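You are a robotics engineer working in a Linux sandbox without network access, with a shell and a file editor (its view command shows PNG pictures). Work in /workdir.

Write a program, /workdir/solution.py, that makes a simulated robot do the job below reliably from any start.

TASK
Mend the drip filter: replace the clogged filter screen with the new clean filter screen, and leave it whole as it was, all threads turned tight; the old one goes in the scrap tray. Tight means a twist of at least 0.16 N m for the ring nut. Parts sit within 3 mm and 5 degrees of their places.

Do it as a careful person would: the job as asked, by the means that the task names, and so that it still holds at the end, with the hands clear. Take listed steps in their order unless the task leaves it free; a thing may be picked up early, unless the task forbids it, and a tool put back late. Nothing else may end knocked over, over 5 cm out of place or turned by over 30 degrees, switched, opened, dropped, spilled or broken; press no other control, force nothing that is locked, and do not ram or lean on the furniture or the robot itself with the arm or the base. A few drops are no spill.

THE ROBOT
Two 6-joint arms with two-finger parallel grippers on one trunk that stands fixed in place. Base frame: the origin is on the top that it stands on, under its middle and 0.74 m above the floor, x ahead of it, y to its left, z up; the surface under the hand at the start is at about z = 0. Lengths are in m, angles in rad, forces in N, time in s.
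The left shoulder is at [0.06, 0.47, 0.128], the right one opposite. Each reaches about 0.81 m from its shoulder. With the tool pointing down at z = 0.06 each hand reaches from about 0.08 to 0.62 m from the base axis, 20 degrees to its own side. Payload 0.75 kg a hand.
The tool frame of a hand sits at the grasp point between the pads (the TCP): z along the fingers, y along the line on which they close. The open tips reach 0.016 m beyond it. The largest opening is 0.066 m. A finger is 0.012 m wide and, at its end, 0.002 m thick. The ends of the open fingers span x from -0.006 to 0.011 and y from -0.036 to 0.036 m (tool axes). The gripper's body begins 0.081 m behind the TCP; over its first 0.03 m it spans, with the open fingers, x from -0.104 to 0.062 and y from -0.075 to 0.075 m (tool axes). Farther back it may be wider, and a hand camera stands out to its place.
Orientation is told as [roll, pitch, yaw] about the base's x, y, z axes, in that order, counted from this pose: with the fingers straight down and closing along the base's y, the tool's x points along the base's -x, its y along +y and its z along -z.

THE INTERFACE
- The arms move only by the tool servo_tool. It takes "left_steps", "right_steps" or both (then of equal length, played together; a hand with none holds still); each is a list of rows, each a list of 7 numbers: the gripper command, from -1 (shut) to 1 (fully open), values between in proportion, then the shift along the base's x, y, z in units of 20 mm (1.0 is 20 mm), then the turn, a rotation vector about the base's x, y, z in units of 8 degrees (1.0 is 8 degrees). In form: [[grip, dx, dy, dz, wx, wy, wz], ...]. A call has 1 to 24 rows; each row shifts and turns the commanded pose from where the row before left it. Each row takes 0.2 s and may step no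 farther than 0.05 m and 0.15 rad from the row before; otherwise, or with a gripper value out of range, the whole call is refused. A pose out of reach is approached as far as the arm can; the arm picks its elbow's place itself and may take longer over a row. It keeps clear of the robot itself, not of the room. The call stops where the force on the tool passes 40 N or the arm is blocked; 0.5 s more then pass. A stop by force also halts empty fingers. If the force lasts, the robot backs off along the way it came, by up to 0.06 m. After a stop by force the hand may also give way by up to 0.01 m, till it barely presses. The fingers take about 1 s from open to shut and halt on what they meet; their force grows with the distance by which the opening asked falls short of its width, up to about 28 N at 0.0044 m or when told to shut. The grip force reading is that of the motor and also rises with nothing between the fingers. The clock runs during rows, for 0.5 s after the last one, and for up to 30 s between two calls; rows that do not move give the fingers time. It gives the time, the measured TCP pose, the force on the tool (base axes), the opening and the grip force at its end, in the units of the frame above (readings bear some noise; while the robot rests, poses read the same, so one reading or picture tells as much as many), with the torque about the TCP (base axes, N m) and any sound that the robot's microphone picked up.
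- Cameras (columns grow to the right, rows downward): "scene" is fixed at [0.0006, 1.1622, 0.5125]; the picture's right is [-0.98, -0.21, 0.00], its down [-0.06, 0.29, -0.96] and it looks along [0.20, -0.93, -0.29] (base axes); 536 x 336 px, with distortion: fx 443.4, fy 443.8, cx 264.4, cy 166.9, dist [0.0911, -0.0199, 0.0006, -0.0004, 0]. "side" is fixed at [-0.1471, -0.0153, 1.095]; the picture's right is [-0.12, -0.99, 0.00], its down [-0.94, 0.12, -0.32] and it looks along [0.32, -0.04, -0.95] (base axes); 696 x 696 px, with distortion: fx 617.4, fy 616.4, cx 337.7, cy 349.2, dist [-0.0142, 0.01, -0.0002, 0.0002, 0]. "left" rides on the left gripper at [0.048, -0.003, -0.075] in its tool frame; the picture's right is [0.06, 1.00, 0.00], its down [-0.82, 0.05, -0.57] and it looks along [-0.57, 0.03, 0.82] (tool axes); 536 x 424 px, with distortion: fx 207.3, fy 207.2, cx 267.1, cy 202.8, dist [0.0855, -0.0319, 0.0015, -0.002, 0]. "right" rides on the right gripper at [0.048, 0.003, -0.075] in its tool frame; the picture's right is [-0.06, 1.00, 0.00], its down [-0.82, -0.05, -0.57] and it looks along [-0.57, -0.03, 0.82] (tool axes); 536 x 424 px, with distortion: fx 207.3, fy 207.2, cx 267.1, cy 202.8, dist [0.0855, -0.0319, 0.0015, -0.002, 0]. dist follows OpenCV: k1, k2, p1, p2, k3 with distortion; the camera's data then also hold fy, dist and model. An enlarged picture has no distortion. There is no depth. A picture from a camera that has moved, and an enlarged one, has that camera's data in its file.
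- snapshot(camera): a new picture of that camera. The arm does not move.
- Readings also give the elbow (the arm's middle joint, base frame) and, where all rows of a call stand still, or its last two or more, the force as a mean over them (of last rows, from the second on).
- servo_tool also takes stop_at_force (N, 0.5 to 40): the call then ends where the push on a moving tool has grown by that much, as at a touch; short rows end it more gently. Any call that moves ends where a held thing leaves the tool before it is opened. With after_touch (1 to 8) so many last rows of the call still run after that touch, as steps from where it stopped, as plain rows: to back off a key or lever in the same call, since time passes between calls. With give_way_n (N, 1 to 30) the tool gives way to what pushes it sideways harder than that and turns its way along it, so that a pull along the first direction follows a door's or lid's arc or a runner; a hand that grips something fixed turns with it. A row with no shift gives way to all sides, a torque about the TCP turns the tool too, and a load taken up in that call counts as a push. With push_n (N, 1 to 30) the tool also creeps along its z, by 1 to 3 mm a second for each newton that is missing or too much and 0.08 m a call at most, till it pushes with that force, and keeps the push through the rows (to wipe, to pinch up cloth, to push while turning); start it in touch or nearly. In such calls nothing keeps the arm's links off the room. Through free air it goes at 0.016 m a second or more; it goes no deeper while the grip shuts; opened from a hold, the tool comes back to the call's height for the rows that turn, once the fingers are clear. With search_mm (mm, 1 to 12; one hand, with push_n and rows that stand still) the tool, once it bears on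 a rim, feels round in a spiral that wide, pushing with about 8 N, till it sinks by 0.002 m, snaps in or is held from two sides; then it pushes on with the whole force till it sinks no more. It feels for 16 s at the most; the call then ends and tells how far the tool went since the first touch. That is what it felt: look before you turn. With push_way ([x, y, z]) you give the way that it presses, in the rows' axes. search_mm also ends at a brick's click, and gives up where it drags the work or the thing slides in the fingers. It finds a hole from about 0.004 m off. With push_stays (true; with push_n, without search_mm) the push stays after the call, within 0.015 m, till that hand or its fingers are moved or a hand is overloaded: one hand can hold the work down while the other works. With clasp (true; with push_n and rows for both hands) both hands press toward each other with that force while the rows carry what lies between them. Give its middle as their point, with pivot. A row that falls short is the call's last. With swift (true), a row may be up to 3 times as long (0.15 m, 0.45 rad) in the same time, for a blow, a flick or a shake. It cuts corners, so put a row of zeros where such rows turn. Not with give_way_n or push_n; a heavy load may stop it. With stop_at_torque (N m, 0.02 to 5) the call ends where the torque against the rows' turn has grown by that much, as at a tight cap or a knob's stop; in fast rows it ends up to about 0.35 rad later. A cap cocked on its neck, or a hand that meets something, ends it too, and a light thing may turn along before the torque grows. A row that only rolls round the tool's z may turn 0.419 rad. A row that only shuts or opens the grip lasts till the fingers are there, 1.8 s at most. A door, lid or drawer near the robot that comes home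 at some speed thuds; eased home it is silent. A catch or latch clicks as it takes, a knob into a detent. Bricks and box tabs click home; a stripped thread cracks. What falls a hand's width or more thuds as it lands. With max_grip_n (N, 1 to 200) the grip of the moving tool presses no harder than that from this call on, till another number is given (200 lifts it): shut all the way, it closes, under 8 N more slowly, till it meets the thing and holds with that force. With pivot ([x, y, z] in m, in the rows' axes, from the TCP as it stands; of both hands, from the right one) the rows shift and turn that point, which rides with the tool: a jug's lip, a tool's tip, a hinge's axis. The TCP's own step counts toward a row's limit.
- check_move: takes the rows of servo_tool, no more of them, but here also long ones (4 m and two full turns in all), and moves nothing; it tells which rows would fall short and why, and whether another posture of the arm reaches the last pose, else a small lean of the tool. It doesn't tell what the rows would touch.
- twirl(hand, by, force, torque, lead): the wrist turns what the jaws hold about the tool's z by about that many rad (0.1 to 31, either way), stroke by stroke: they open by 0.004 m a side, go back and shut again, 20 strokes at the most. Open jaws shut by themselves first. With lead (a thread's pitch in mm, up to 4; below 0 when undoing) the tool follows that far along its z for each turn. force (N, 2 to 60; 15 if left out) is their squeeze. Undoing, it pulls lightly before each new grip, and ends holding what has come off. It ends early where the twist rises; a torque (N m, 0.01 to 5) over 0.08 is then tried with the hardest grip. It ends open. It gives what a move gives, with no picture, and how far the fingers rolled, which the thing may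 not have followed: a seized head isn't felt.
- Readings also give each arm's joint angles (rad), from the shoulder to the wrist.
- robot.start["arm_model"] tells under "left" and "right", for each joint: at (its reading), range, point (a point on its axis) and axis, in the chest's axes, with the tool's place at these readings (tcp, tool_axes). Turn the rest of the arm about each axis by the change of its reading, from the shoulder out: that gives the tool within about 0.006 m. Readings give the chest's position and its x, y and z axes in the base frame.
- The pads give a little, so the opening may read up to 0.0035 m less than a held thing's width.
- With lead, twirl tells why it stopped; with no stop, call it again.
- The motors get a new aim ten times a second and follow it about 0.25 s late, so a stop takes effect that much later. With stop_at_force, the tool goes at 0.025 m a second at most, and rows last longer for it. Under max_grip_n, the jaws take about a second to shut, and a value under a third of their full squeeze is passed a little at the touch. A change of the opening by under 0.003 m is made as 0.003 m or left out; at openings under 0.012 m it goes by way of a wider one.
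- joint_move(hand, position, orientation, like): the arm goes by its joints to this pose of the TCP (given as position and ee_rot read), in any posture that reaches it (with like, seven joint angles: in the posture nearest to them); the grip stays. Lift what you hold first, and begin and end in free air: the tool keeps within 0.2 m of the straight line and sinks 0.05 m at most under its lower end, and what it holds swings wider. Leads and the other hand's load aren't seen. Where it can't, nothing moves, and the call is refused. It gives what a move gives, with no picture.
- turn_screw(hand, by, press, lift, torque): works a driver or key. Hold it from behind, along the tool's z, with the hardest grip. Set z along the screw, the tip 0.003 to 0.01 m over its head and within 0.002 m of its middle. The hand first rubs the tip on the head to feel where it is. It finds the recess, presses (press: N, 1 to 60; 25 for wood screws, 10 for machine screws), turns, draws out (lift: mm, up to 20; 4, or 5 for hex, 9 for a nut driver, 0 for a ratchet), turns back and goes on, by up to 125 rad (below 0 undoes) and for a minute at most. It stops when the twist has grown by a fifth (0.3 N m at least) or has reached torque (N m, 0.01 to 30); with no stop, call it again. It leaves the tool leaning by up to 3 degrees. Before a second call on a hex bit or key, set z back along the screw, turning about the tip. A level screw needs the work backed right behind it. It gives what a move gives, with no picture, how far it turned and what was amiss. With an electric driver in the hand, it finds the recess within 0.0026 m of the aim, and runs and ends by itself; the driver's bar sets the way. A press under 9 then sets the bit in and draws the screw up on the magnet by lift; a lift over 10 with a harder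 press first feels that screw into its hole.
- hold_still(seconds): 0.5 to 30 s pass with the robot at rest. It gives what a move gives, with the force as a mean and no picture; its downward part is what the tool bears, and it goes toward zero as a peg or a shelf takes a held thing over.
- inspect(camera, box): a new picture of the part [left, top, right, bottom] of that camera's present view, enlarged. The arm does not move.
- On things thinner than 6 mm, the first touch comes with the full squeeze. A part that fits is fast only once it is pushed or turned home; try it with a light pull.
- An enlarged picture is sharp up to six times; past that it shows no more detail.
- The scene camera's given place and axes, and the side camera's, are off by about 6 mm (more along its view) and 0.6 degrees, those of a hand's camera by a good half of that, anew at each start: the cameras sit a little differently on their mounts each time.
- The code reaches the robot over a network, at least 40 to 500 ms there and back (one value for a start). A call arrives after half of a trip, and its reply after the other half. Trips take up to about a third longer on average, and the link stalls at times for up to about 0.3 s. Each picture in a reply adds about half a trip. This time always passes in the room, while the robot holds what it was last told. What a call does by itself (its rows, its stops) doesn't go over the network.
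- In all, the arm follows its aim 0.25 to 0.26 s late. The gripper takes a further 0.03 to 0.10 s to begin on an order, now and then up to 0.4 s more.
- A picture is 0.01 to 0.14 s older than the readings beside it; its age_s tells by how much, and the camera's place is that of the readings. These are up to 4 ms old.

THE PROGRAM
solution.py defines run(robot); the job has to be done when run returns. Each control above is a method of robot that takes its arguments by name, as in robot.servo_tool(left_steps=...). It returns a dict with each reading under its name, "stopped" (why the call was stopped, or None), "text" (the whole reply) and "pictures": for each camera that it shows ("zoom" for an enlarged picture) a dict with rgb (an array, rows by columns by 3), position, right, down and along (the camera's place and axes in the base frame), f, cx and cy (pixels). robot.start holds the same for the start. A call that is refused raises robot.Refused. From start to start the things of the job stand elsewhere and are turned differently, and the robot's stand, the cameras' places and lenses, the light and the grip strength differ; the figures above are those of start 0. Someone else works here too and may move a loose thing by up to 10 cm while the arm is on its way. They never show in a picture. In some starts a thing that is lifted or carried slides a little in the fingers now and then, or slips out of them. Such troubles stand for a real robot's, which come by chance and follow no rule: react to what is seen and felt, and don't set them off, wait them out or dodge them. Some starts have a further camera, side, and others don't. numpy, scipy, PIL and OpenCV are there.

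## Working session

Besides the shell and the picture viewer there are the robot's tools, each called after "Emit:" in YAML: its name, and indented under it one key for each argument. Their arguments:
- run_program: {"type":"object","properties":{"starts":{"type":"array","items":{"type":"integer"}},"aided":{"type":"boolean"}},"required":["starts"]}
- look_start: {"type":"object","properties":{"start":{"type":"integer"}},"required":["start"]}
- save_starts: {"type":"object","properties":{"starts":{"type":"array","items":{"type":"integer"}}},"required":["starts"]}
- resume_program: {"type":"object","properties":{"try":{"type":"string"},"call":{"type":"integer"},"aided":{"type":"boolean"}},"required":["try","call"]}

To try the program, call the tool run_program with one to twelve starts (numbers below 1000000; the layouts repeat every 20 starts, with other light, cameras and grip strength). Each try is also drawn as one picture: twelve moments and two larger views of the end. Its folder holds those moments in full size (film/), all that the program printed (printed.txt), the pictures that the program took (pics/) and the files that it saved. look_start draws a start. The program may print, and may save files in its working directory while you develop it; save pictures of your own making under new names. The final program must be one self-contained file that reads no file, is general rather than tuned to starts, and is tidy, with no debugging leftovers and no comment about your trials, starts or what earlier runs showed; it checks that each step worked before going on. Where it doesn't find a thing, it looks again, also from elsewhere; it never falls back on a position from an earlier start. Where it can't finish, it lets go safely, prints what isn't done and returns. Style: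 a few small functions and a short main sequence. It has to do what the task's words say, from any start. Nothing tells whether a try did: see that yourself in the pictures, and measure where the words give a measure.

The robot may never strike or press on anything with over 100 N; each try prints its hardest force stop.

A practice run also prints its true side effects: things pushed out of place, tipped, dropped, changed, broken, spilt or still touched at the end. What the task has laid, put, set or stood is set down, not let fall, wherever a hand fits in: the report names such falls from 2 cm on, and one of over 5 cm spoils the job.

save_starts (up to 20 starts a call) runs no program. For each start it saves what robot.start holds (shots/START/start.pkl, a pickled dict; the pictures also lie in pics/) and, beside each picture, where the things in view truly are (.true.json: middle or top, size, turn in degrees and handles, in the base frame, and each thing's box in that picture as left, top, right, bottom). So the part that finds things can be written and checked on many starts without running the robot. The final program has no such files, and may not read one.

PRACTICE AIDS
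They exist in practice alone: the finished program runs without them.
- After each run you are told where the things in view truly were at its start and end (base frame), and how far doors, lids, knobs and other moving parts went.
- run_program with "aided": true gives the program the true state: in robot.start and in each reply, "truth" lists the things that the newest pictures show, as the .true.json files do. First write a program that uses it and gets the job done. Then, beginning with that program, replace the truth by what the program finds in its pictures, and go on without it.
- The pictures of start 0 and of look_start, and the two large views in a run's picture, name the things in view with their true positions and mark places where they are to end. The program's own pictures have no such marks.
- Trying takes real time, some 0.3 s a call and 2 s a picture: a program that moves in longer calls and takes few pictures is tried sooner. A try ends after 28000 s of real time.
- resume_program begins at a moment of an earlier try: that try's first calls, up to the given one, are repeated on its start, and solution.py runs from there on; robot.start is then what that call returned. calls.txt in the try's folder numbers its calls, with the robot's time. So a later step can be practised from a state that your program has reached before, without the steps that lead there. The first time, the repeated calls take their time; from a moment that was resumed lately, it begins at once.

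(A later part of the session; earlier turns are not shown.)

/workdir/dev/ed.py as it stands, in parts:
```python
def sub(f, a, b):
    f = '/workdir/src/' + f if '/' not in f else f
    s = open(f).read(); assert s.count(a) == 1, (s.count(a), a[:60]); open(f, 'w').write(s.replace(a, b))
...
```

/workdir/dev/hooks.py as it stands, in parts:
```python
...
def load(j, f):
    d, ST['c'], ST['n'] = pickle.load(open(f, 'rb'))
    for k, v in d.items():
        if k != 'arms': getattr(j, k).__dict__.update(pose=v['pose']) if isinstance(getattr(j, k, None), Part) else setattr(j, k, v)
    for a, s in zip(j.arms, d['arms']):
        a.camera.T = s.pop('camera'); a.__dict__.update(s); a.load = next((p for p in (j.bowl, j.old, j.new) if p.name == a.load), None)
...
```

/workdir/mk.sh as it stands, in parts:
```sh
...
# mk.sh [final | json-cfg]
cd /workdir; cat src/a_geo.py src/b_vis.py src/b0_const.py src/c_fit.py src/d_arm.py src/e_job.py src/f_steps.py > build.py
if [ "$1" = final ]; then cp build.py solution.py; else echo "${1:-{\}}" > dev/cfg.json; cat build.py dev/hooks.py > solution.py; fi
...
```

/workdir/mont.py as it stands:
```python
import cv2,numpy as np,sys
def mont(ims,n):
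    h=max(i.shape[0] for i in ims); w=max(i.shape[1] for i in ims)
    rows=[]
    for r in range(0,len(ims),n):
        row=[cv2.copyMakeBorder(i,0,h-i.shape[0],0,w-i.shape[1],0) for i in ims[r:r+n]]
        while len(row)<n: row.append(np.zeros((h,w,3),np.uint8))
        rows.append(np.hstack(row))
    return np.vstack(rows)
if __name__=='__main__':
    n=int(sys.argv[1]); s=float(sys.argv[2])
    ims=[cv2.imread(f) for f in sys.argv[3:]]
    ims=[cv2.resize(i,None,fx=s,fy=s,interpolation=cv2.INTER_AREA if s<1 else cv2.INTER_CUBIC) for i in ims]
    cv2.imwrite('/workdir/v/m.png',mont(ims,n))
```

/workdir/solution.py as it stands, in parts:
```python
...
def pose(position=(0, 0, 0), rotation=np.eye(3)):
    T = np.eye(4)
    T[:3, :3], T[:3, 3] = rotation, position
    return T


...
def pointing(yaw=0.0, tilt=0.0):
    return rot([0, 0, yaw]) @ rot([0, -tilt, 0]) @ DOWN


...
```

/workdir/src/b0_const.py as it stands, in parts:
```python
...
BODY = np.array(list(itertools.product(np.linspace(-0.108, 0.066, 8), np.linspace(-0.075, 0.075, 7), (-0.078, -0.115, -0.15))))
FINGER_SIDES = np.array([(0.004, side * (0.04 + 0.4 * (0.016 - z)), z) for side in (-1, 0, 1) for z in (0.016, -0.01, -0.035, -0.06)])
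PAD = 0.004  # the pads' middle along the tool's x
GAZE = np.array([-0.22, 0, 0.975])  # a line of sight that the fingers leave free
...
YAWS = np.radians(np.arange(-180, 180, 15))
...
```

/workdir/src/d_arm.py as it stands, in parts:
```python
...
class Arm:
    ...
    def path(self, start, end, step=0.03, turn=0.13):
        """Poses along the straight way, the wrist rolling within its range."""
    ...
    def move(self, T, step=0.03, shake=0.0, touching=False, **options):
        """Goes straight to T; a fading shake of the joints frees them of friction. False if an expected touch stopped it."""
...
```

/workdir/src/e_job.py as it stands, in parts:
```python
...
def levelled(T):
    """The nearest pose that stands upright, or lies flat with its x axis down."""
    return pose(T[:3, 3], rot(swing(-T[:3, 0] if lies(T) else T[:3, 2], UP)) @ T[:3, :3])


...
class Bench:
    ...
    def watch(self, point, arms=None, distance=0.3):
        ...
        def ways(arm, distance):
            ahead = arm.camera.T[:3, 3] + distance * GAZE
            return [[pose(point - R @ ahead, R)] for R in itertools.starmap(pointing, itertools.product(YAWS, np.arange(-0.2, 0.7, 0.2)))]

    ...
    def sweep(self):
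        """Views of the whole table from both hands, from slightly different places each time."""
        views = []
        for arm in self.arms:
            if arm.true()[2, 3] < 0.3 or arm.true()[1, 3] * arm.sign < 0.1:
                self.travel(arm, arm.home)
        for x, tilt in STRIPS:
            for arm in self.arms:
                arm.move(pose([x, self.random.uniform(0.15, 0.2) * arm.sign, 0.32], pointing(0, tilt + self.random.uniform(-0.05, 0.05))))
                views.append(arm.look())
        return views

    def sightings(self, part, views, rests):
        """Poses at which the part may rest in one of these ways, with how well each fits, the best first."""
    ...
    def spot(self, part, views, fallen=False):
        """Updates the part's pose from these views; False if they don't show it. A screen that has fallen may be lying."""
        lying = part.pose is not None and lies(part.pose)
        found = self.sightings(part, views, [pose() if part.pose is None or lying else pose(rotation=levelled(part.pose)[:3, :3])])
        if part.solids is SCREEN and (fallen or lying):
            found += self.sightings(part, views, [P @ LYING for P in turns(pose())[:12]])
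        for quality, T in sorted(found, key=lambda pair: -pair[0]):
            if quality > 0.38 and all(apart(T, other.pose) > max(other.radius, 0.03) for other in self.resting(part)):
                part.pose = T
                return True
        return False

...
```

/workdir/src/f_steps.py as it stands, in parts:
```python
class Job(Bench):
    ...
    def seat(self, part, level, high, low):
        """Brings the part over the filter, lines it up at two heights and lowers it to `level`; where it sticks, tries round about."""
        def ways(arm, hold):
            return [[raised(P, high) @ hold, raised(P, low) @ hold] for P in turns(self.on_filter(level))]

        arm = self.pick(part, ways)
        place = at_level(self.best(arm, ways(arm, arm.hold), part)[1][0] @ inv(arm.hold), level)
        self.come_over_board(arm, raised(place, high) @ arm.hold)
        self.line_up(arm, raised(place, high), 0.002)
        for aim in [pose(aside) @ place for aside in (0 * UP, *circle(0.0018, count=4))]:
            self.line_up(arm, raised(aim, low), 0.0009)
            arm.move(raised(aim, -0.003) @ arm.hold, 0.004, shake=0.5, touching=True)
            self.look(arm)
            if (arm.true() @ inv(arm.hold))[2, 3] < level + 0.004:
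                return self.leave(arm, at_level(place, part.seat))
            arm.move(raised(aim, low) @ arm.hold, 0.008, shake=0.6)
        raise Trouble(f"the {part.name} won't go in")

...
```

```bash
cd /workdir && python3 - <<'E'
import sys; sys.path.insert(0,'dev')
from ed import sub, block
b,d,e,f='src/b0_const.py','src/d_arm.py','src/e_job.py','src/f_steps.py'
sub(b,'''FINGER_SIDES = np.array([(0.004, side * (0.04 + 0.4 * (0.016 - z)), z) for side in (-1, 0, 1) for z in (0.016, -0.01, -0.035, -0.06)])''',
'''FINGER_SIDES = np.array([(0.004, side * (0.04 + 0.4 * (0.016 - z)), z)
                         for side in (-1, 0, 1) for z in (0.016, -0.01, -0.035, -0.06)])''')
sub(e,'''            return [[pose(point - R @ ahead, R)] for R in itertools.starmap(pointing, itertools.product(YAWS, np.arange(-0.2, 0.7, 0.2)))]''',
'''            rotations = [pointing(yaw, tilt) for yaw in YAWS for tilt in np.arange(-0.2, 0.7, 0.2)]
            return [[pose(point - R @ ahead, R)] for R in rotations]''')
sub(e,'''                arm.move(pose([x, self.random.uniform(0.15, 0.2) * arm.sign, 0.32], pointing(0, tilt + self.random.uniform(-0.05, 0.05))))''',
'''                y, extra = self.random.uniform([0.15, -0.05], [0.2, 0.05])
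                arm.move(pose([x, y * arm.sign, 0.32], pointing(0, tilt + extra)))''')
sub(e,'''        found = self.sightings(part, views, [pose() if part.pose is None or lying else pose(rotation=levelled(part.pose)[:3, :3])])
''','''        upright = pose() if part.pose is None or lying else pose(rotation=levelled(part.pose)[:3, :3])
        found = self.sightings(part, views, [upright])
''')
sub(f,'''"""Brings the part over the filter, lines it up at two heights and lowers it to `level`; where it sticks, tries round about."""''',
'''"""Lines the part up over the filter at two heights and lowers it to `level`; where it sticks, tries round about."""''')
E
./mk.sh final >/dev/null; awk 'length>130{print FILENAME": "FNR": "length}' solution.py; python3 -c "
import numpy as np
a=np.random.default_rng(0); b=np.random.default_rng(0); print(a.uniform(.15,.2),a.uniform(-.05,.05), b.uniform([0.15, -0.05], [0.2, 0.05]))"; cp solution.py final_v2.py; mkdir -p src_v2; cp src/*.py src_v2/; md5sum solution.py
```

```text
0.18184808436607272 -0.02302132862361297 [ 0.18184808 -0.02302133]
11c7fad5d818ede8181dee77c3c83dac  solution.py
```

Emit:
run_program:
  starts: [1000,2101,3202,4303,5404,6505,7606,8707,9808,10909]

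```text
start 1000: the program ran to its end; ended at 653 s after 281 calls; force stops 0; side effects: none; picture: runs/035_start1000/film.png
truly, at the start (base frame, m): clean filter screen middle [0.189, -0.101, 0.043], turned 174.0 degrees; filter bowl middle [0.22, 0.05, 0.128], turned -90.0 degrees; ring nut middle [0.22, 0.05, 0.084], turned -90.0 degrees; clogged filter screen middle [0.22, 0.05, 0.121], turned -90.0 degrees; scrap tray top [0.21, 0.27, 0.004], turned -90.0 degrees; scrap tray middle [0.21, 0.27, 0.014], turned -90.0 degrees; drip filter leaflet middle [0.497, 0.131, 0.133], turned -105.0 degrees
truly, at the end (base frame, m): clean filter screen middle [0.22, 0.051, 0.121], turned 130.0 degrees; filter bowl middle [0.22, 0.05, 0.128], turned -82.0 degrees; ring nut middle [0.22, 0.05, 0.084], turned 48.0 degrees; clogged filter screen middle [0.218, 0.274, 0.016], turned -43.0 degrees; scrap tray top [0.21, 0.27, 0.004], turned -90.0 degrees; scrap tray middle [0.21, 0.27, 0.014], turned -90.0 degrees; drip filter leaflet middle [0.497, 0.131, 0.133], turned -105.0 degrees
The filter is mended.

start 2101: the program ran to its end; ended at 743 s after 342 calls; force stops 0; side effects: none; picture: runs/035_start2101/film.png
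truly, at the start (base frame, m): clean filter screen middle [0.429, -0.016, 0.043], turned -171.0 degrees; filter bowl middle [0.32, 0.0, 0.128], turned -90.0 degrees; ring nut middle [0.32, 0.0, 0.084], turned -90.0 degrees; clogged filter screen middle [0.32, 0.0, 0.121], turned -90.0 degrees; scrap tray top [0.31, 0.22, 0.004], turned -90.0 degrees; scrap tray middle [0.31, 0.22, 0.014], turned -90.0 degrees; drip filter leaflet middle [0.644, 0.005, 0.133], turned -109.0 degrees
truly, at the end (base frame, m): clean filter screen middle [0.32, 0.0, 0.121], turned 159.0 degrees; filter bowl middle [0.319, 0.0, 0.128], turned -30.0 degrees; ring nut middle [0.32, 0.0, 0.084], turned 48.0 degrees; clogged filter screen middle [0.318, 0.226, 0.016], turned -42.0 degrees; scrap tray top [0.31, 0.22, 0.004], turned -90.0 degrees; scrap tray middle [0.31, 0.22, 0.014], turned -90.0 degrees
Trouble: the left arm was stopped: stopped in row 5 (left hand): the held thing left the tool; the commanded pose is now the measured one.
The filter is mended.

start 3202: the program ran to its end; ended at 764 s after 336 calls; force stops 0; side effects: none; picture: runs/035_start3202/film.png
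truly, at the start (base frame, m): clean filter screen middle [0.034, -0.098, 0.043], turned 19.0 degrees; filter bowl middle [0.17, 0.0, 0.128], turned -90.0 degrees; ring nut middle [0.17, 0.0, 0.084], turned -90.0 degrees; clogged filter screen middle [0.17, 0.0, 0.121], turned -90.0 degrees; scrap tray top [0.16, 0.22, 0.004], turned -90.0 degrees; drip filter leaflet middle [0.466, -0.039, 0.133], turned -95.0 degrees; scrap tray middle [0.16, 0.22, 0.014], turned -90.0 degrees
truly, at the end (base frame, m): clean filter screen middle [0.171, 0.0, 0.121], turned -22.0 degrees; filter bowl middle [0.171, 0.0, 0.128], turned -81.0 degrees; ring nut middle [0.17, 0.0, 0.084], turned -130.0 degrees; clogged filter screen middle [0.155, 0.222, 0.016], turned -45.0 degrees; scrap tray top [0.16, 0.22, 0.004], turned -90.0 degrees; scrap tray middle [0.16, 0.22, 0.014], turned -90.0 degrees
Trouble: the bowl is stuck.
The filter is mended.

start 4303: the program ran to its end; ended at 624 s after 278 calls; force stops 0; side effects: none; picture: runs/035_start4303/film.png
truly, at the start (base frame, m): clean filter screen middle [0.3, 0.027, 0.043], turned -123.0 degrees; filter bowl middle [0.22, 0.05, 0.128], turned -90.0 degrees; ring nut middle [0.22, 0.05, 0.084], turned -90.0 degrees; clogged filter screen middle [0.22, 0.05, 0.121], turned -90.0 degrees; scrap tray top [0.21, 0.27, 0.004], turned -90.0 degrees; drip filter leaflet middle [0.479, 0.178, 0.133], turned -94.0 degrees; scrap tray middle [0.21, 0.27, 0.014], turned -90.0 degrees
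truly, at the end (base frame, m): clean filter screen middle [0.221, 0.05, 0.121], turned -123.0 degrees; filter bowl middle [0.221, 0.051, 0.128], turned 1.0 degrees; ring nut middle [0.22, 0.05, 0.084], turned 40.0 degrees; clogged filter screen middle [0.199, 0.274, 0.016], turned -46.0 degrees; scrap tray top [0.21, 0.27, 0.004], turned -90.0 degrees; scrap tray middle [0.21, 0.27, 0.014], turned -90.0 degrees; drip filter leaflet middle [0.479, 0.178, 0.133], turned -94.0 degrees
The filter is mended.

start 5404: the program ran to its end; ended at 799 s after 292 calls; force stops 0; side effects: none; picture: runs/035_start5404/film.png
truly, at the start (base frame, m): clean filter screen middle [0.185, -0.094, 0.043], turned 92.0 degrees; filter bowl middle [0.32, -0.05, 0.128], turned -90.0 degrees; ring nut middle [0.32, -0.05, 0.084], turned -90.0 degrees; clogged filter screen middle [0.32, -0.05, 0.121], turned -90.0 degrees; scrap tray top [0.31, 0.17, 0.004], turned -90.0 degrees; scrap tray middle [0.31, 0.17, 0.014], turned -90.0 degrees; drip filter leaflet middle [0.577, 0.025, 0.133], turned -107.0 degrees
truly, at the end (base frame, m): clean filter screen middle [0.32, -0.051, 0.121], turned 88.0 degrees; filter bowl middle [0.319, -0.051, 0.128], turned 4.0 degrees; ring nut middle [0.32, -0.05, 0.084], turned 55.0 degrees; clogged filter screen middle [0.305, 0.169, 0.016], turned -137.0 degrees; scrap tray top [0.31, 0.17, 0.004], turned -90.0 degrees; scrap tray middle [0.31, 0.17, 0.014], turned -90.0 degrees
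The filter is mended.

start 6505: the program ran to its end; ended at 704 s after 276 calls; force stops 0; side effects: none; picture: runs/035_start6505/film.png
truly, at the start (base frame, m): clean filter screen middle [0.081, -0.059, 0.043], turned -158.0 degrees; filter bowl middle [0.17, 0.05, 0.128], turned -90.0 degrees; ring nut middle [0.17, 0.05, 0.084], turned -90.0 degrees; clogged filter screen middle [0.17, 0.05, 0.121], turned -90.0 degrees; scrap tray top [0.16, 0.27, 0.004], turned -90.0 degrees; scrap tray middle [0.16, 0.27, 0.014], turned -90.0 degrees
truly, at the end (base frame, m): clean filter screen middle [0.17, 0.05, 0.121], turned -127.0 degrees; filter bowl middle [0.17, 0.051, 0.128], turned -99.0 degrees; ring nut middle [0.17, 0.05, 0.084], turned -159.0 degrees; clogged filter screen middle [0.161, 0.268, 0.016], turned -45.0 degrees; scrap tray top [0.16, 0.269, 0.004], turned -90.0 degrees; scrap tray middle [0.16, 0.269, 0.014], turned -90.0 degrees
The filter is mended.

start 7606: the program ran to its end; ended at 711 s after 294 calls; force stops 0; side effects: none; picture: runs/035_start7606/film.png
truly, at the start (base frame, m): clean filter screen middle [0.215, -0.085, 0.043], turned -83.0 degrees; filter bowl middle [0.27, 0.1, 0.128], turned -90.0 degrees; ring nut middle [0.27, 0.1, 0.084], turned -90.0 degrees; clogged filter screen middle [0.27, 0.1, 0.121], turned -90.0 degrees; scrap tray top [0.26, 0.32, 0.004], turned -90.0 degrees; scrap tray middle [0.26, 0.32, 0.014], turned -90.0 degrees; drip filter leaflet middle [0.59, 0.113, 0.133], turned -86.0 degrees
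truly, at the end (base frame, m): clean filter screen middle [0.27, 0.1, 0.121], turned -36.0 degrees; filter bowl middle [0.27, 0.101, 0.128], turned -73.0 degrees; ring nut middle [0.27, 0.1, 0.084], turned 5.0 degrees; clogged filter screen middle [0.255, 0.32, 0.016], turned -46.0 degrees; scrap tray top [0.26, 0.32, 0.004], turned -90.0 degrees; scrap tray middle [0.26, 0.32, 0.014], turned -90.0 degrees
The filter is mended.

start 8707: the program ran to its end; ended at 642 s after 283 calls; force stops 0; side effects: none; picture: runs/035_start8707/film.png
truly, at the start (base frame, m): clean filter screen middle [0.082, -0.19, 0.043], turned -159.0 degrees; filter bowl middle [0.22, 0.05, 0.128], turned -90.0 degrees; ring nut middle [0.22, 0.05, 0.084], turned -90.0 degrees; clogged filter screen middle [0.22, 0.05, 0.121], turned -90.0 degrees; scrap tray top [0.21, 0.27, 0.004], turned -90.0 degrees; drip filter leaflet middle [0.417, 0.069, 0.133], turned -100.0 degrees; scrap tray middle [0.21, 0.27, 0.014], turned -90.0 degrees
truly, at the end (base frame, m): clean filter screen middle [0.22, 0.051, 0.121], turned -141.0 degrees; filter bowl middle [0.221, 0.05, 0.128], turned -67.0 degrees; ring nut middle [0.22, 0.05, 0.084], turned 14.0 degrees; clogged filter screen middle [0.194, 0.275, 0.016], turned -49.0 degrees; scrap tray top [0.201, 0.261, 0.004], turned -89.0 degrees; scrap tray middle [0.201, 0.261, 0.014], turned -89.0 degrees
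The filter is mended.

start 9808: the program ran to its end; ended at 647 s after 280 calls; force stops 0; side effects: none; picture: runs/035_start9808/film.png
truly, at the start (base frame, m): clean filter screen middle [0.105, -0.25, 0.043], turned 131.0 degrees; filter bowl middle [0.32, -0.05, 0.128], turned -90.0 degrees; ring nut middle [0.32, -0.05, 0.084], turned -90.0 degrees; clogged filter screen middle [0.32, -0.05, 0.121], turned -90.0 degrees; scrap tray top [0.31, 0.17, 0.004], turned -90.0 degrees; scrap tray middle [0.31, 0.17, 0.014], turned -90.0 degrees
truly, at the end (base frame, m): clean filter screen middle [0.32, -0.051, 0.121], turned 127.0 degrees; filter bowl middle [0.32, -0.05, 0.128], turned -5.0 degrees; ring nut middle [0.32, -0.05, 0.084], turned 25.0 degrees; clogged filter screen middle [0.307, 0.17, 0.016], turned -132.0 degrees; scrap tray top [0.31, 0.17, 0.004], turned -90.0 degrees; scrap tray middle [0.31, 0.17, 0.014], turned -90.0 degrees
The filter is mended.

start 10909: the program ran to its end; ended at 652 s after 289 calls; force stops 0; side effects: none; picture: runs/035_start10909/film.png
truly, at the start (base frame, m): clean filter screen middle [0.098, -0.05, 0.043], turned -24.0 degrees; filter bowl middle [0.17, 0.0, 0.128], turned -90.0 degrees; ring nut middle [0.17, 0.0, 0.084], turned -90.0 degrees; clogged filter screen middle [0.17, 0.0, 0.121], turned -90.0 degrees; scrap tray top [0.16, 0.22, 0.004], turned -90.0 degrees; drip filter leaflet middle [0.472, 0.056, 0.133], turned -109.0 degrees; scrap tray middle [0.16, 0.22, 0.014], turned -90.0 degrees
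truly, at the end (base frame, m): clean filter screen middle [0.17, 0.0, 0.121], turned -9.0 degrees; filter bowl middle [0.171, 0.0, 0.128], turned -85.0 degrees; ring nut middle [0.17, 0.0, 0.084], turned -129.0 degrees; clogged filter screen middle [0.153, 0.217, 0.016], turned -45.0 degrees; scrap tray top [0.16, 0.219, 0.004], turned -90.0 degrees; scrap tray middle [0.16, 0.219, 0.014], turned -90.0 degrees
The filter is mended.
```

```bash
cd /workdir && md5sum solution.py final_v2.py && ls runs/035_start2101 && wc -l runs/035_start2101/calls.txt && head -5 runs/035_start2101/calls.txt | cut -c1-200; grep -n -i "left the tool\|stopped\|thud\|sound" runs/035_start*/calls.txt | cut -c1-220 | head -20; cat dev/pic.py
```

```text
11c7fad5d818ede8181dee77c3c83dac  solution.py
11c7fad5d818ede8181dee77c3c83dac  final_v2.py
calls.txt
film
film.png
pics
printed.txt
solution.py
342 runs/035_start2101/calls.txt
1 3.1 s servo_tool
2 4.1 s servo_tool
3 4.2 s snapshot
4 6.8 s servo_tool
5 6.9 s snapshot
# pic.py run call... : montage of the pictures of these calls
import sys, glob, os, subprocess
def pic(run, n):
    calls=[l.split() for l in open(f'/workdir/runs/{run}/calls.txt') if l[0].isdigit()]
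    shots=[int(c[0]) for c in calls if c[3].rstrip(':') in ('snapshot','inspect')]
    files=[f for f in sorted(glob.glob(f'/workdir/runs/{run}/pics/*.png')) if not os.path.basename(f).startswith('000')]
    assert len(shots)==len(files),(len(shots),len(files))
    return files[shots.index(n)]
if __name__=='__main__':
    fs=[pic(sys.argv[1],int(n)) for n in sys.argv[2:]]; print(fs)
    if os.path.exists('v/m.png'): os.remove('v/m.png')
    subprocess.run(['python3','mont.py',str(min(3,len(fs))),'1']+fs)
```

View /workdir/runs/035_start2101/film.png

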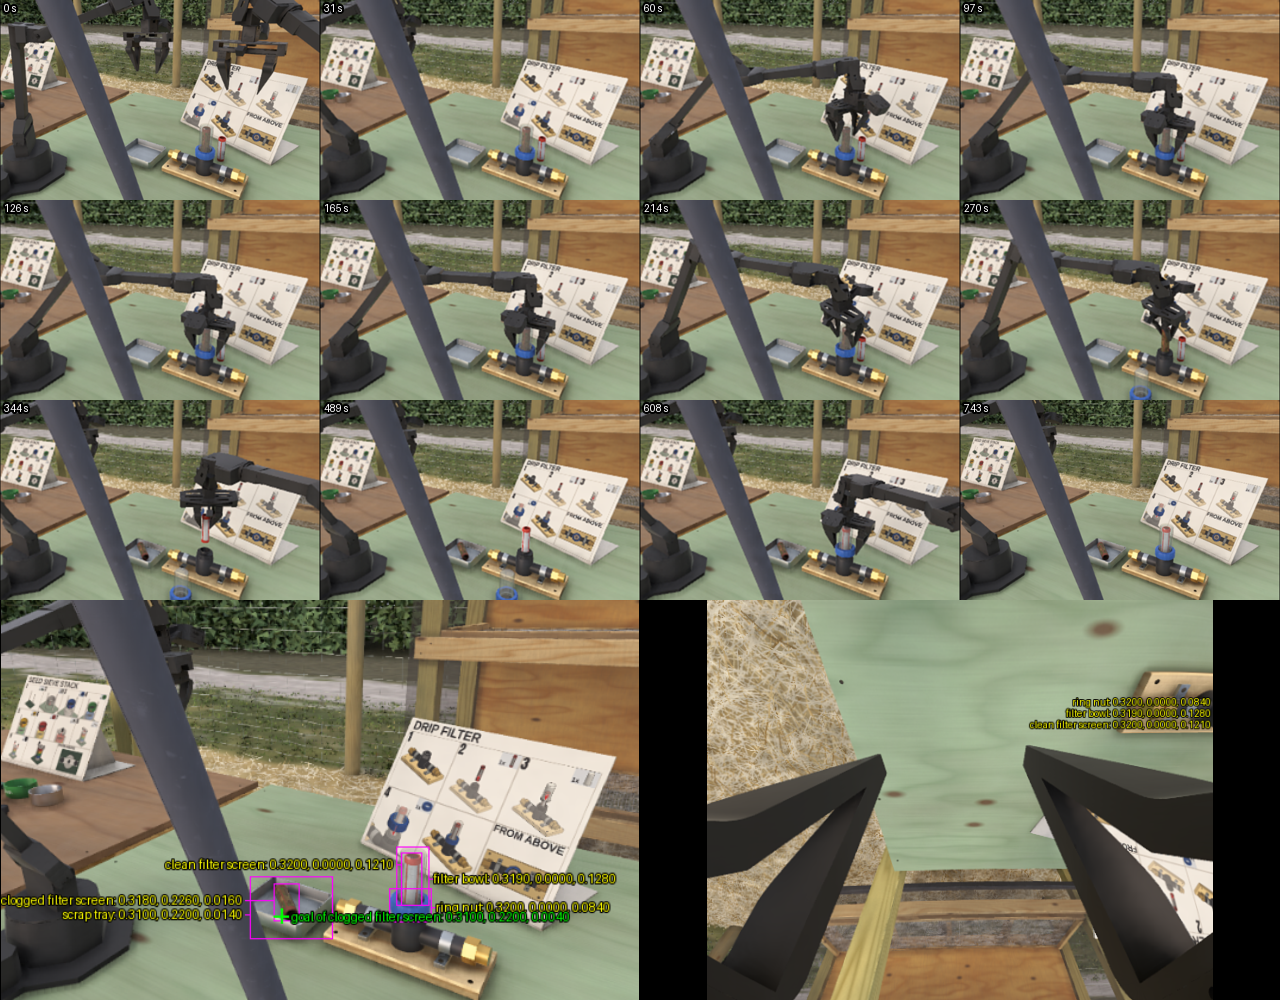

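```bash
cd /workdir && cat > dev/ls.py <<'E'
import sys, glob, os
run,a,b=sys.argv[1],float(sys.argv[2]),float(sys.argv[3])
calls=[l.split() for l in open(f'/workdir/runs/{run}/calls.txt') if l[0].isdigit()]
shots=[c for c in calls if c[3].rstrip(':') in ('snapshot','inspect')]
files=[f for f in sorted(glob.glob(f'/workdir/runs/{run}/pics/*.png')) if not os.path.basename(f).startswith('000')]
import json
for c,f in zip(shots,files):
    if a<=float(c[1])<=b:
        j=json.load(open(f[:-4]+'.json')); print(c[0],c[1],os.path.basename(f),[round(x,3) for x in j['position']])
E
python3 dev/ls.py 035_start2101 200 500
```

```text
90 204.6 115_left.png [0.262, 0.019, 0.292]
92 208.3 117_left.png [0.261, 0.014, 0.266]
94 213.8 120_left.png [0.257, 0.025, 0.184]
96 218.0 122_left.png [0.258, 0.023, 0.19]
98 222.4 124_left.png [0.258, 0.023, 0.187]
101 228.3 128_left.png [0.26, 0.022, 0.21]
103 232.9 130_left.png [0.261, 0.019, 0.3]
106 237.5 133_left.png [0.13, 0.009, 0.169]
113 251.8 141_left.png [0.13, 0.004, 0.178]
116 255.4 145_left.png [0.261, 0.025, 0.255]
118 258.9 147_left.png [0.261, 0.019, 0.243]
120 264.1 149_left.png [0.259, 0.024, 0.185]
122 268.4 151_left.png [0.259, 0.022, 0.192]
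125 273.7 155_left.png [0.259, 0.022, 0.219]
127 277.3 157_left.png [0.261, 0.022, 0.263]
129 280.8 159_left.png [0.234, 0.217, 0.301]
130 281.3 160_left.png [0.234, 0.217, 0.301]
132 284.2 162_left.png [0.295, 0.197, 0.205]
141 300.2 172_left.png [0.255, 0.209, 0.269]
144 306.4 176_right.png [0.251, -0.094, 0.265]
146 309.3 178_right.png [0.395, -0.067, 0.181]
148 312.7 180_right.png [0.392, -0.067, 0.165]
150 317.8 182_right.png [0.39, -0.068, 0.111]
152 322.1 184_right.png [0.388, -0.063, 0.111]
154 326.4 187_right.png [0.39, -0.066, 0.108]
156 330.7 189_right.png [0.389, -0.063, 0.113]
159 336.0 192_right.png [0.391, -0.062, 0.131]
161 339.8 194_right.png [0.392, -0.064, 0.174]
164 343.4 197_zoom.png [0.26, -0.019, 0.231]
165 343.6 198_right.png [0.26, -0.019, 0.231]
167 348.9 201_right.png [0.257, -0.02, 0.235]
168 349.4 202_right.png [0.257, -0.02, 0.235]
170 355.1 204_right.png [0.257, -0.025, 0.216]
172 360.4 206_right.png [0.258, -0.025, 0.219]
174 365.1 209_right.png [0.259, -0.025, 0.201]
176 369.1 211_right.png [0.258, -0.022, 0.214]
178 374.4 213_right.png [0.264, -0.023, 0.215]
180 379.1 215_right.png [0.263, -0.022, 0.205]
182 383.2 217_right.png [0.262, -0.023, 0.22]
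184 388.4 220_right.png [0.265, -0.02, 0.216]
186 393.8 222_right.png [0.264, -0.019, 0.216]
188 398.3 224_right.png [0.264, -0.021, 0.207]
190 402.3 226_right.png [0.263, -0.021, 0.229]
192 407.9 228_right.png [0.263, -0.02, 0.215]
194 413.2 231_right.png [0.263, -0.021, 0.219]
196 418.0 233_right.png [0.262, -0.023, 0.195]
199 421.8 236_right.png [0.261, -0.023, 0.274]
202 429.8 239_left.png [0.088, 0.043, 0.268]
204 431.9 241_left.png [0.139, 0.002, 0.191]
206 435.4 244_left.png [0.136, 0.001, 0.176]
208 440.8 246_left.png [0.129, 0.006, 0.102]
211 446.1 249_left.png [0.131, 0.005, 0.123]
213 450.6 251_left.png [0.13, 0.002, 0.215]
219 464.2 258_right.png [0.205, -0.061, 0.28]
222 470.8 261_left.png [0.211, 0.175, 0.375]
224 473.5 263_right.png [0.201, -0.147, 0.388]
226 474.8 265_left.png [0.179, 0.177, 0.385]
228 476.1 267_right.png [0.17, -0.153, 0.4]
230 477.5 269_left.png [0.141, 0.191, 0.399]
232 478.8 271_right.png [0.135, -0.165, 0.413]
235 484.2 274_right.png [0.081, -0.041, 0.285]
238 492.9 278_left.png [0.141, 0.011, 0.181]
240 496.5 280_left.png [0.136, -0.009, 0.173]
```

```bash
cd /workdir && sed -n '209,220p' runs/035_start2101/calls.txt; python3 dev/ls.py 035_start2101 490 560 | head -12; P=runs/035_start2101/pics; rm -f v/m.png; python3 mont.py 3 0.9 $P/246_left.png $P/249_left.png $P/251_left.png $P/274_right.png $P/278_left.png $P/280_left.png
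```

```text
209 442.4 s servo_tool
210 446.0 s servo_tool
211 446.1 s snapshot
212 450.5 s servo_tool
213 450.6 s snapshot
214 452.6 s servo_tool
215 454.2 s servo_tool
216 456.6 s servo_tool
217 460.6 s servo_tool
218 464.1 s servo_tool
219 464.2 s snapshot
220 468.1 s servo_tool
238 492.9 278_left.png [0.141, 0.011, 0.181]
240 496.5 280_left.png [0.136, -0.009, 0.173]
242 501.8 282_left.png [0.134, -0.01, 0.099]
245 507.5 285_left.png [0.134, -0.012, 0.126]
247 512.0 287_left.png [0.134, -0.015, 0.213]
250 515.8 291_zoom.png [0.272, 0.033, 0.313]
251 516.1 292_left.png [0.272, 0.033, 0.313]
253 521.2 294_left.png [0.264, 0.018, 0.306]
255 526.3 296_left.png [0.262, 0.022, 0.305]
256 526.7 297_left.png [0.262, 0.022, 0.306]
259 534.1 300_left.png [0.258, 0.023, 0.217]
261 539.3 302_left.png [0.26, 0.024, 0.221]
```

View /workdir/v/m.png

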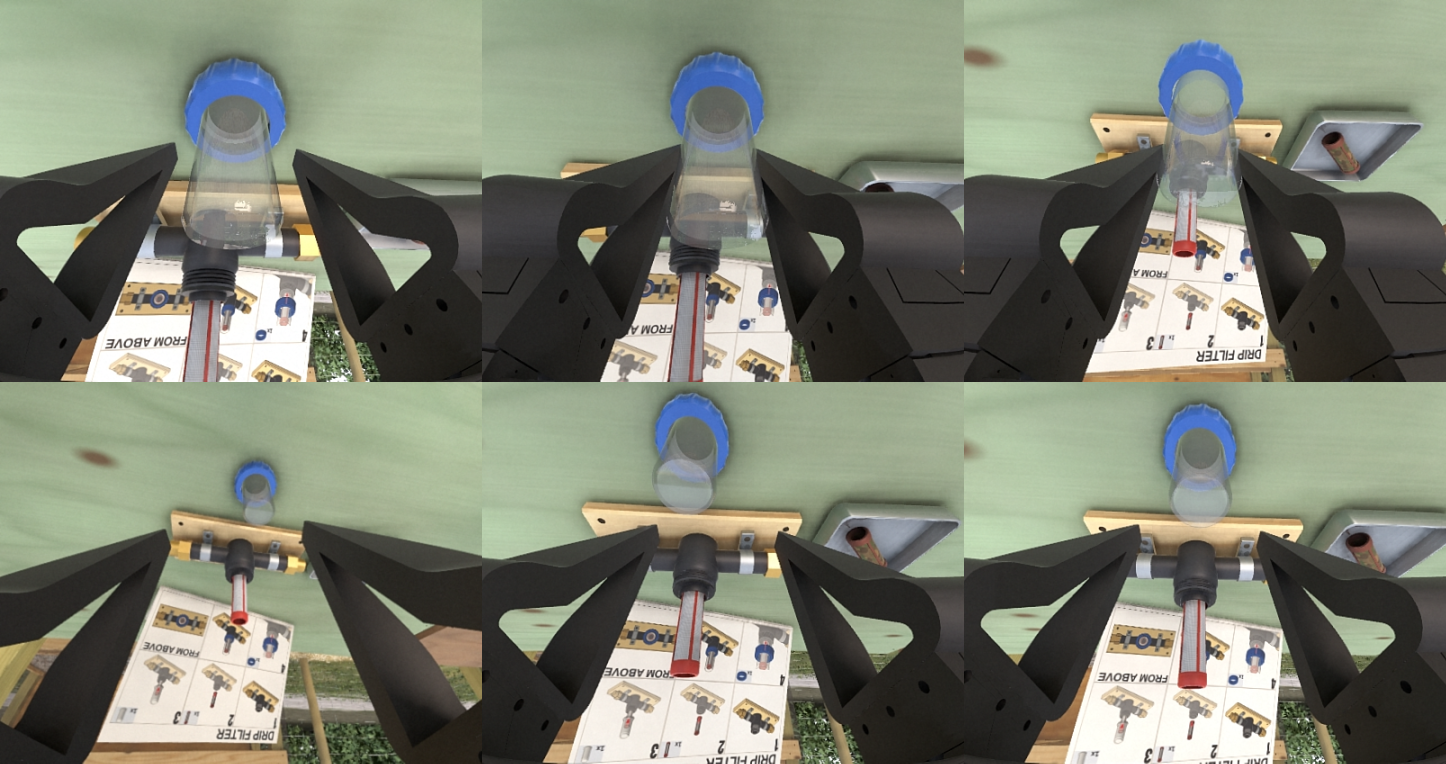

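```bash
cd /workdir && python3 dev/ls.py 035_start8707 255 330; echo; python3 dev/ls.py 035_start3202 150 330 | cut -c1-60 | head -50
```

```text
112 259.7 140_left.png [0.096, 0.094, 0.204]
115 264.4 143_left.png [0.166, 0.049, 0.282]
117 268.0 145_left.png [0.166, 0.046, 0.268]
119 273.2 148_left.png [0.168, 0.05, 0.212]
122 278.9 151_left.png [0.167, 0.048, 0.244]
124 282.7 153_left.png [0.168, 0.048, 0.286]
126 286.1 155_left.png [0.136, 0.254, 0.326]
127 286.5 156_left.png [0.136, 0.254, 0.326]
129 289.9 159_left.png [0.2, 0.265, 0.208]
138 306.5 169_left.png [0.14, 0.268, 0.293]
141 312.3 172_right.png [0.008, -0.215, 0.315]
143 314.7 174_right.png [0.023, -0.195, 0.194]
145 318.3 176_right.png [0.021, -0.196, 0.179]
147 323.7 179_right.png [0.024, -0.198, 0.117]
149 328.1 181_right.png [0.022, -0.197, 0.119]

68 163.9 089_left.png [0.123, -0.003, 0.177]
74 183.8 097_left.png [0.123, -0.006, 0.182]
77 186.4 100_left.png [0.124, -0.006, 0.178]
83 206.1 108_left.png [0.122, -0.004, 0.194]
90 215.6 116_left.png [0.12, 0.003, 0.313]
92 219.2 118_left.png [0.118, 0.001, 0.288]
94 224.9 120_left.png [0.116, 0.012, 0.207]
96 229.3 123_left.png [0.117, 0.011, 0.204]
98 233.8 125_left.png [0.119, 0.009, 0.201]
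101 239.6 128_left.png [0.119, 0.007, 0.216]
108 254.2 136_zoom.png [0.119, -0.005, 0.277]
110 258.6 139_zoom.png [0.118, -0.004, 0.283]
112 264.2 141_zoom.png [0.13, 0.003, 0.216]
114 268.6 143_zoom.png [0.13, -0.001, 0.214]
118 281.8 148_zoom.png [0.209, -0.001, 0.21]
120 286.2 150_zoom.png [0.21, 0.005, 0.21]
122 287.4 152_left.png [0.21, 0.005, 0.21]
129 303.1 160_left.png [0.21, 0.017, 0.182]
136 316.3 168_left.png [0.12, -0.009, 0.293]
138 320.0 170_left.png [0.119, -0.011, 0.275]
140 325.4 173_left.png [0.116, -0.003, 0.203]
142 329.9 175_left.png [0.118, -0.004, 0.204]
```

```bash
cd /workdir && P=runs/035_start8707/pics; Q=runs/035_start3202/pics; sed -n '126,139p' runs/035_start8707/calls.txt | tr '\n' ';'; rm -f v/m.png; python3 mont.py 3 0.9 $P/155_left.png $P/159_left.png $P/169_left.png $Q/108_left.png $Q/125_left.png $Q/128_left.png
```

```text
126 286.1 s snapshot;127 286.5 s snapshot;128 289.8 s servo_tool;129 289.9 s snapshot;130 293.6 s servo_tool;131 295.2 s servo_tool;132 296.5 s servo_tool;133 299.1 s servo_tool;134 300.2 s servo_tool;135 302.2 s servo_tool;136 303.5 s servo_tool;137 306.4 s servo_tool;138 306.5 s snapshot;139 309.0 s servo_tool;
```

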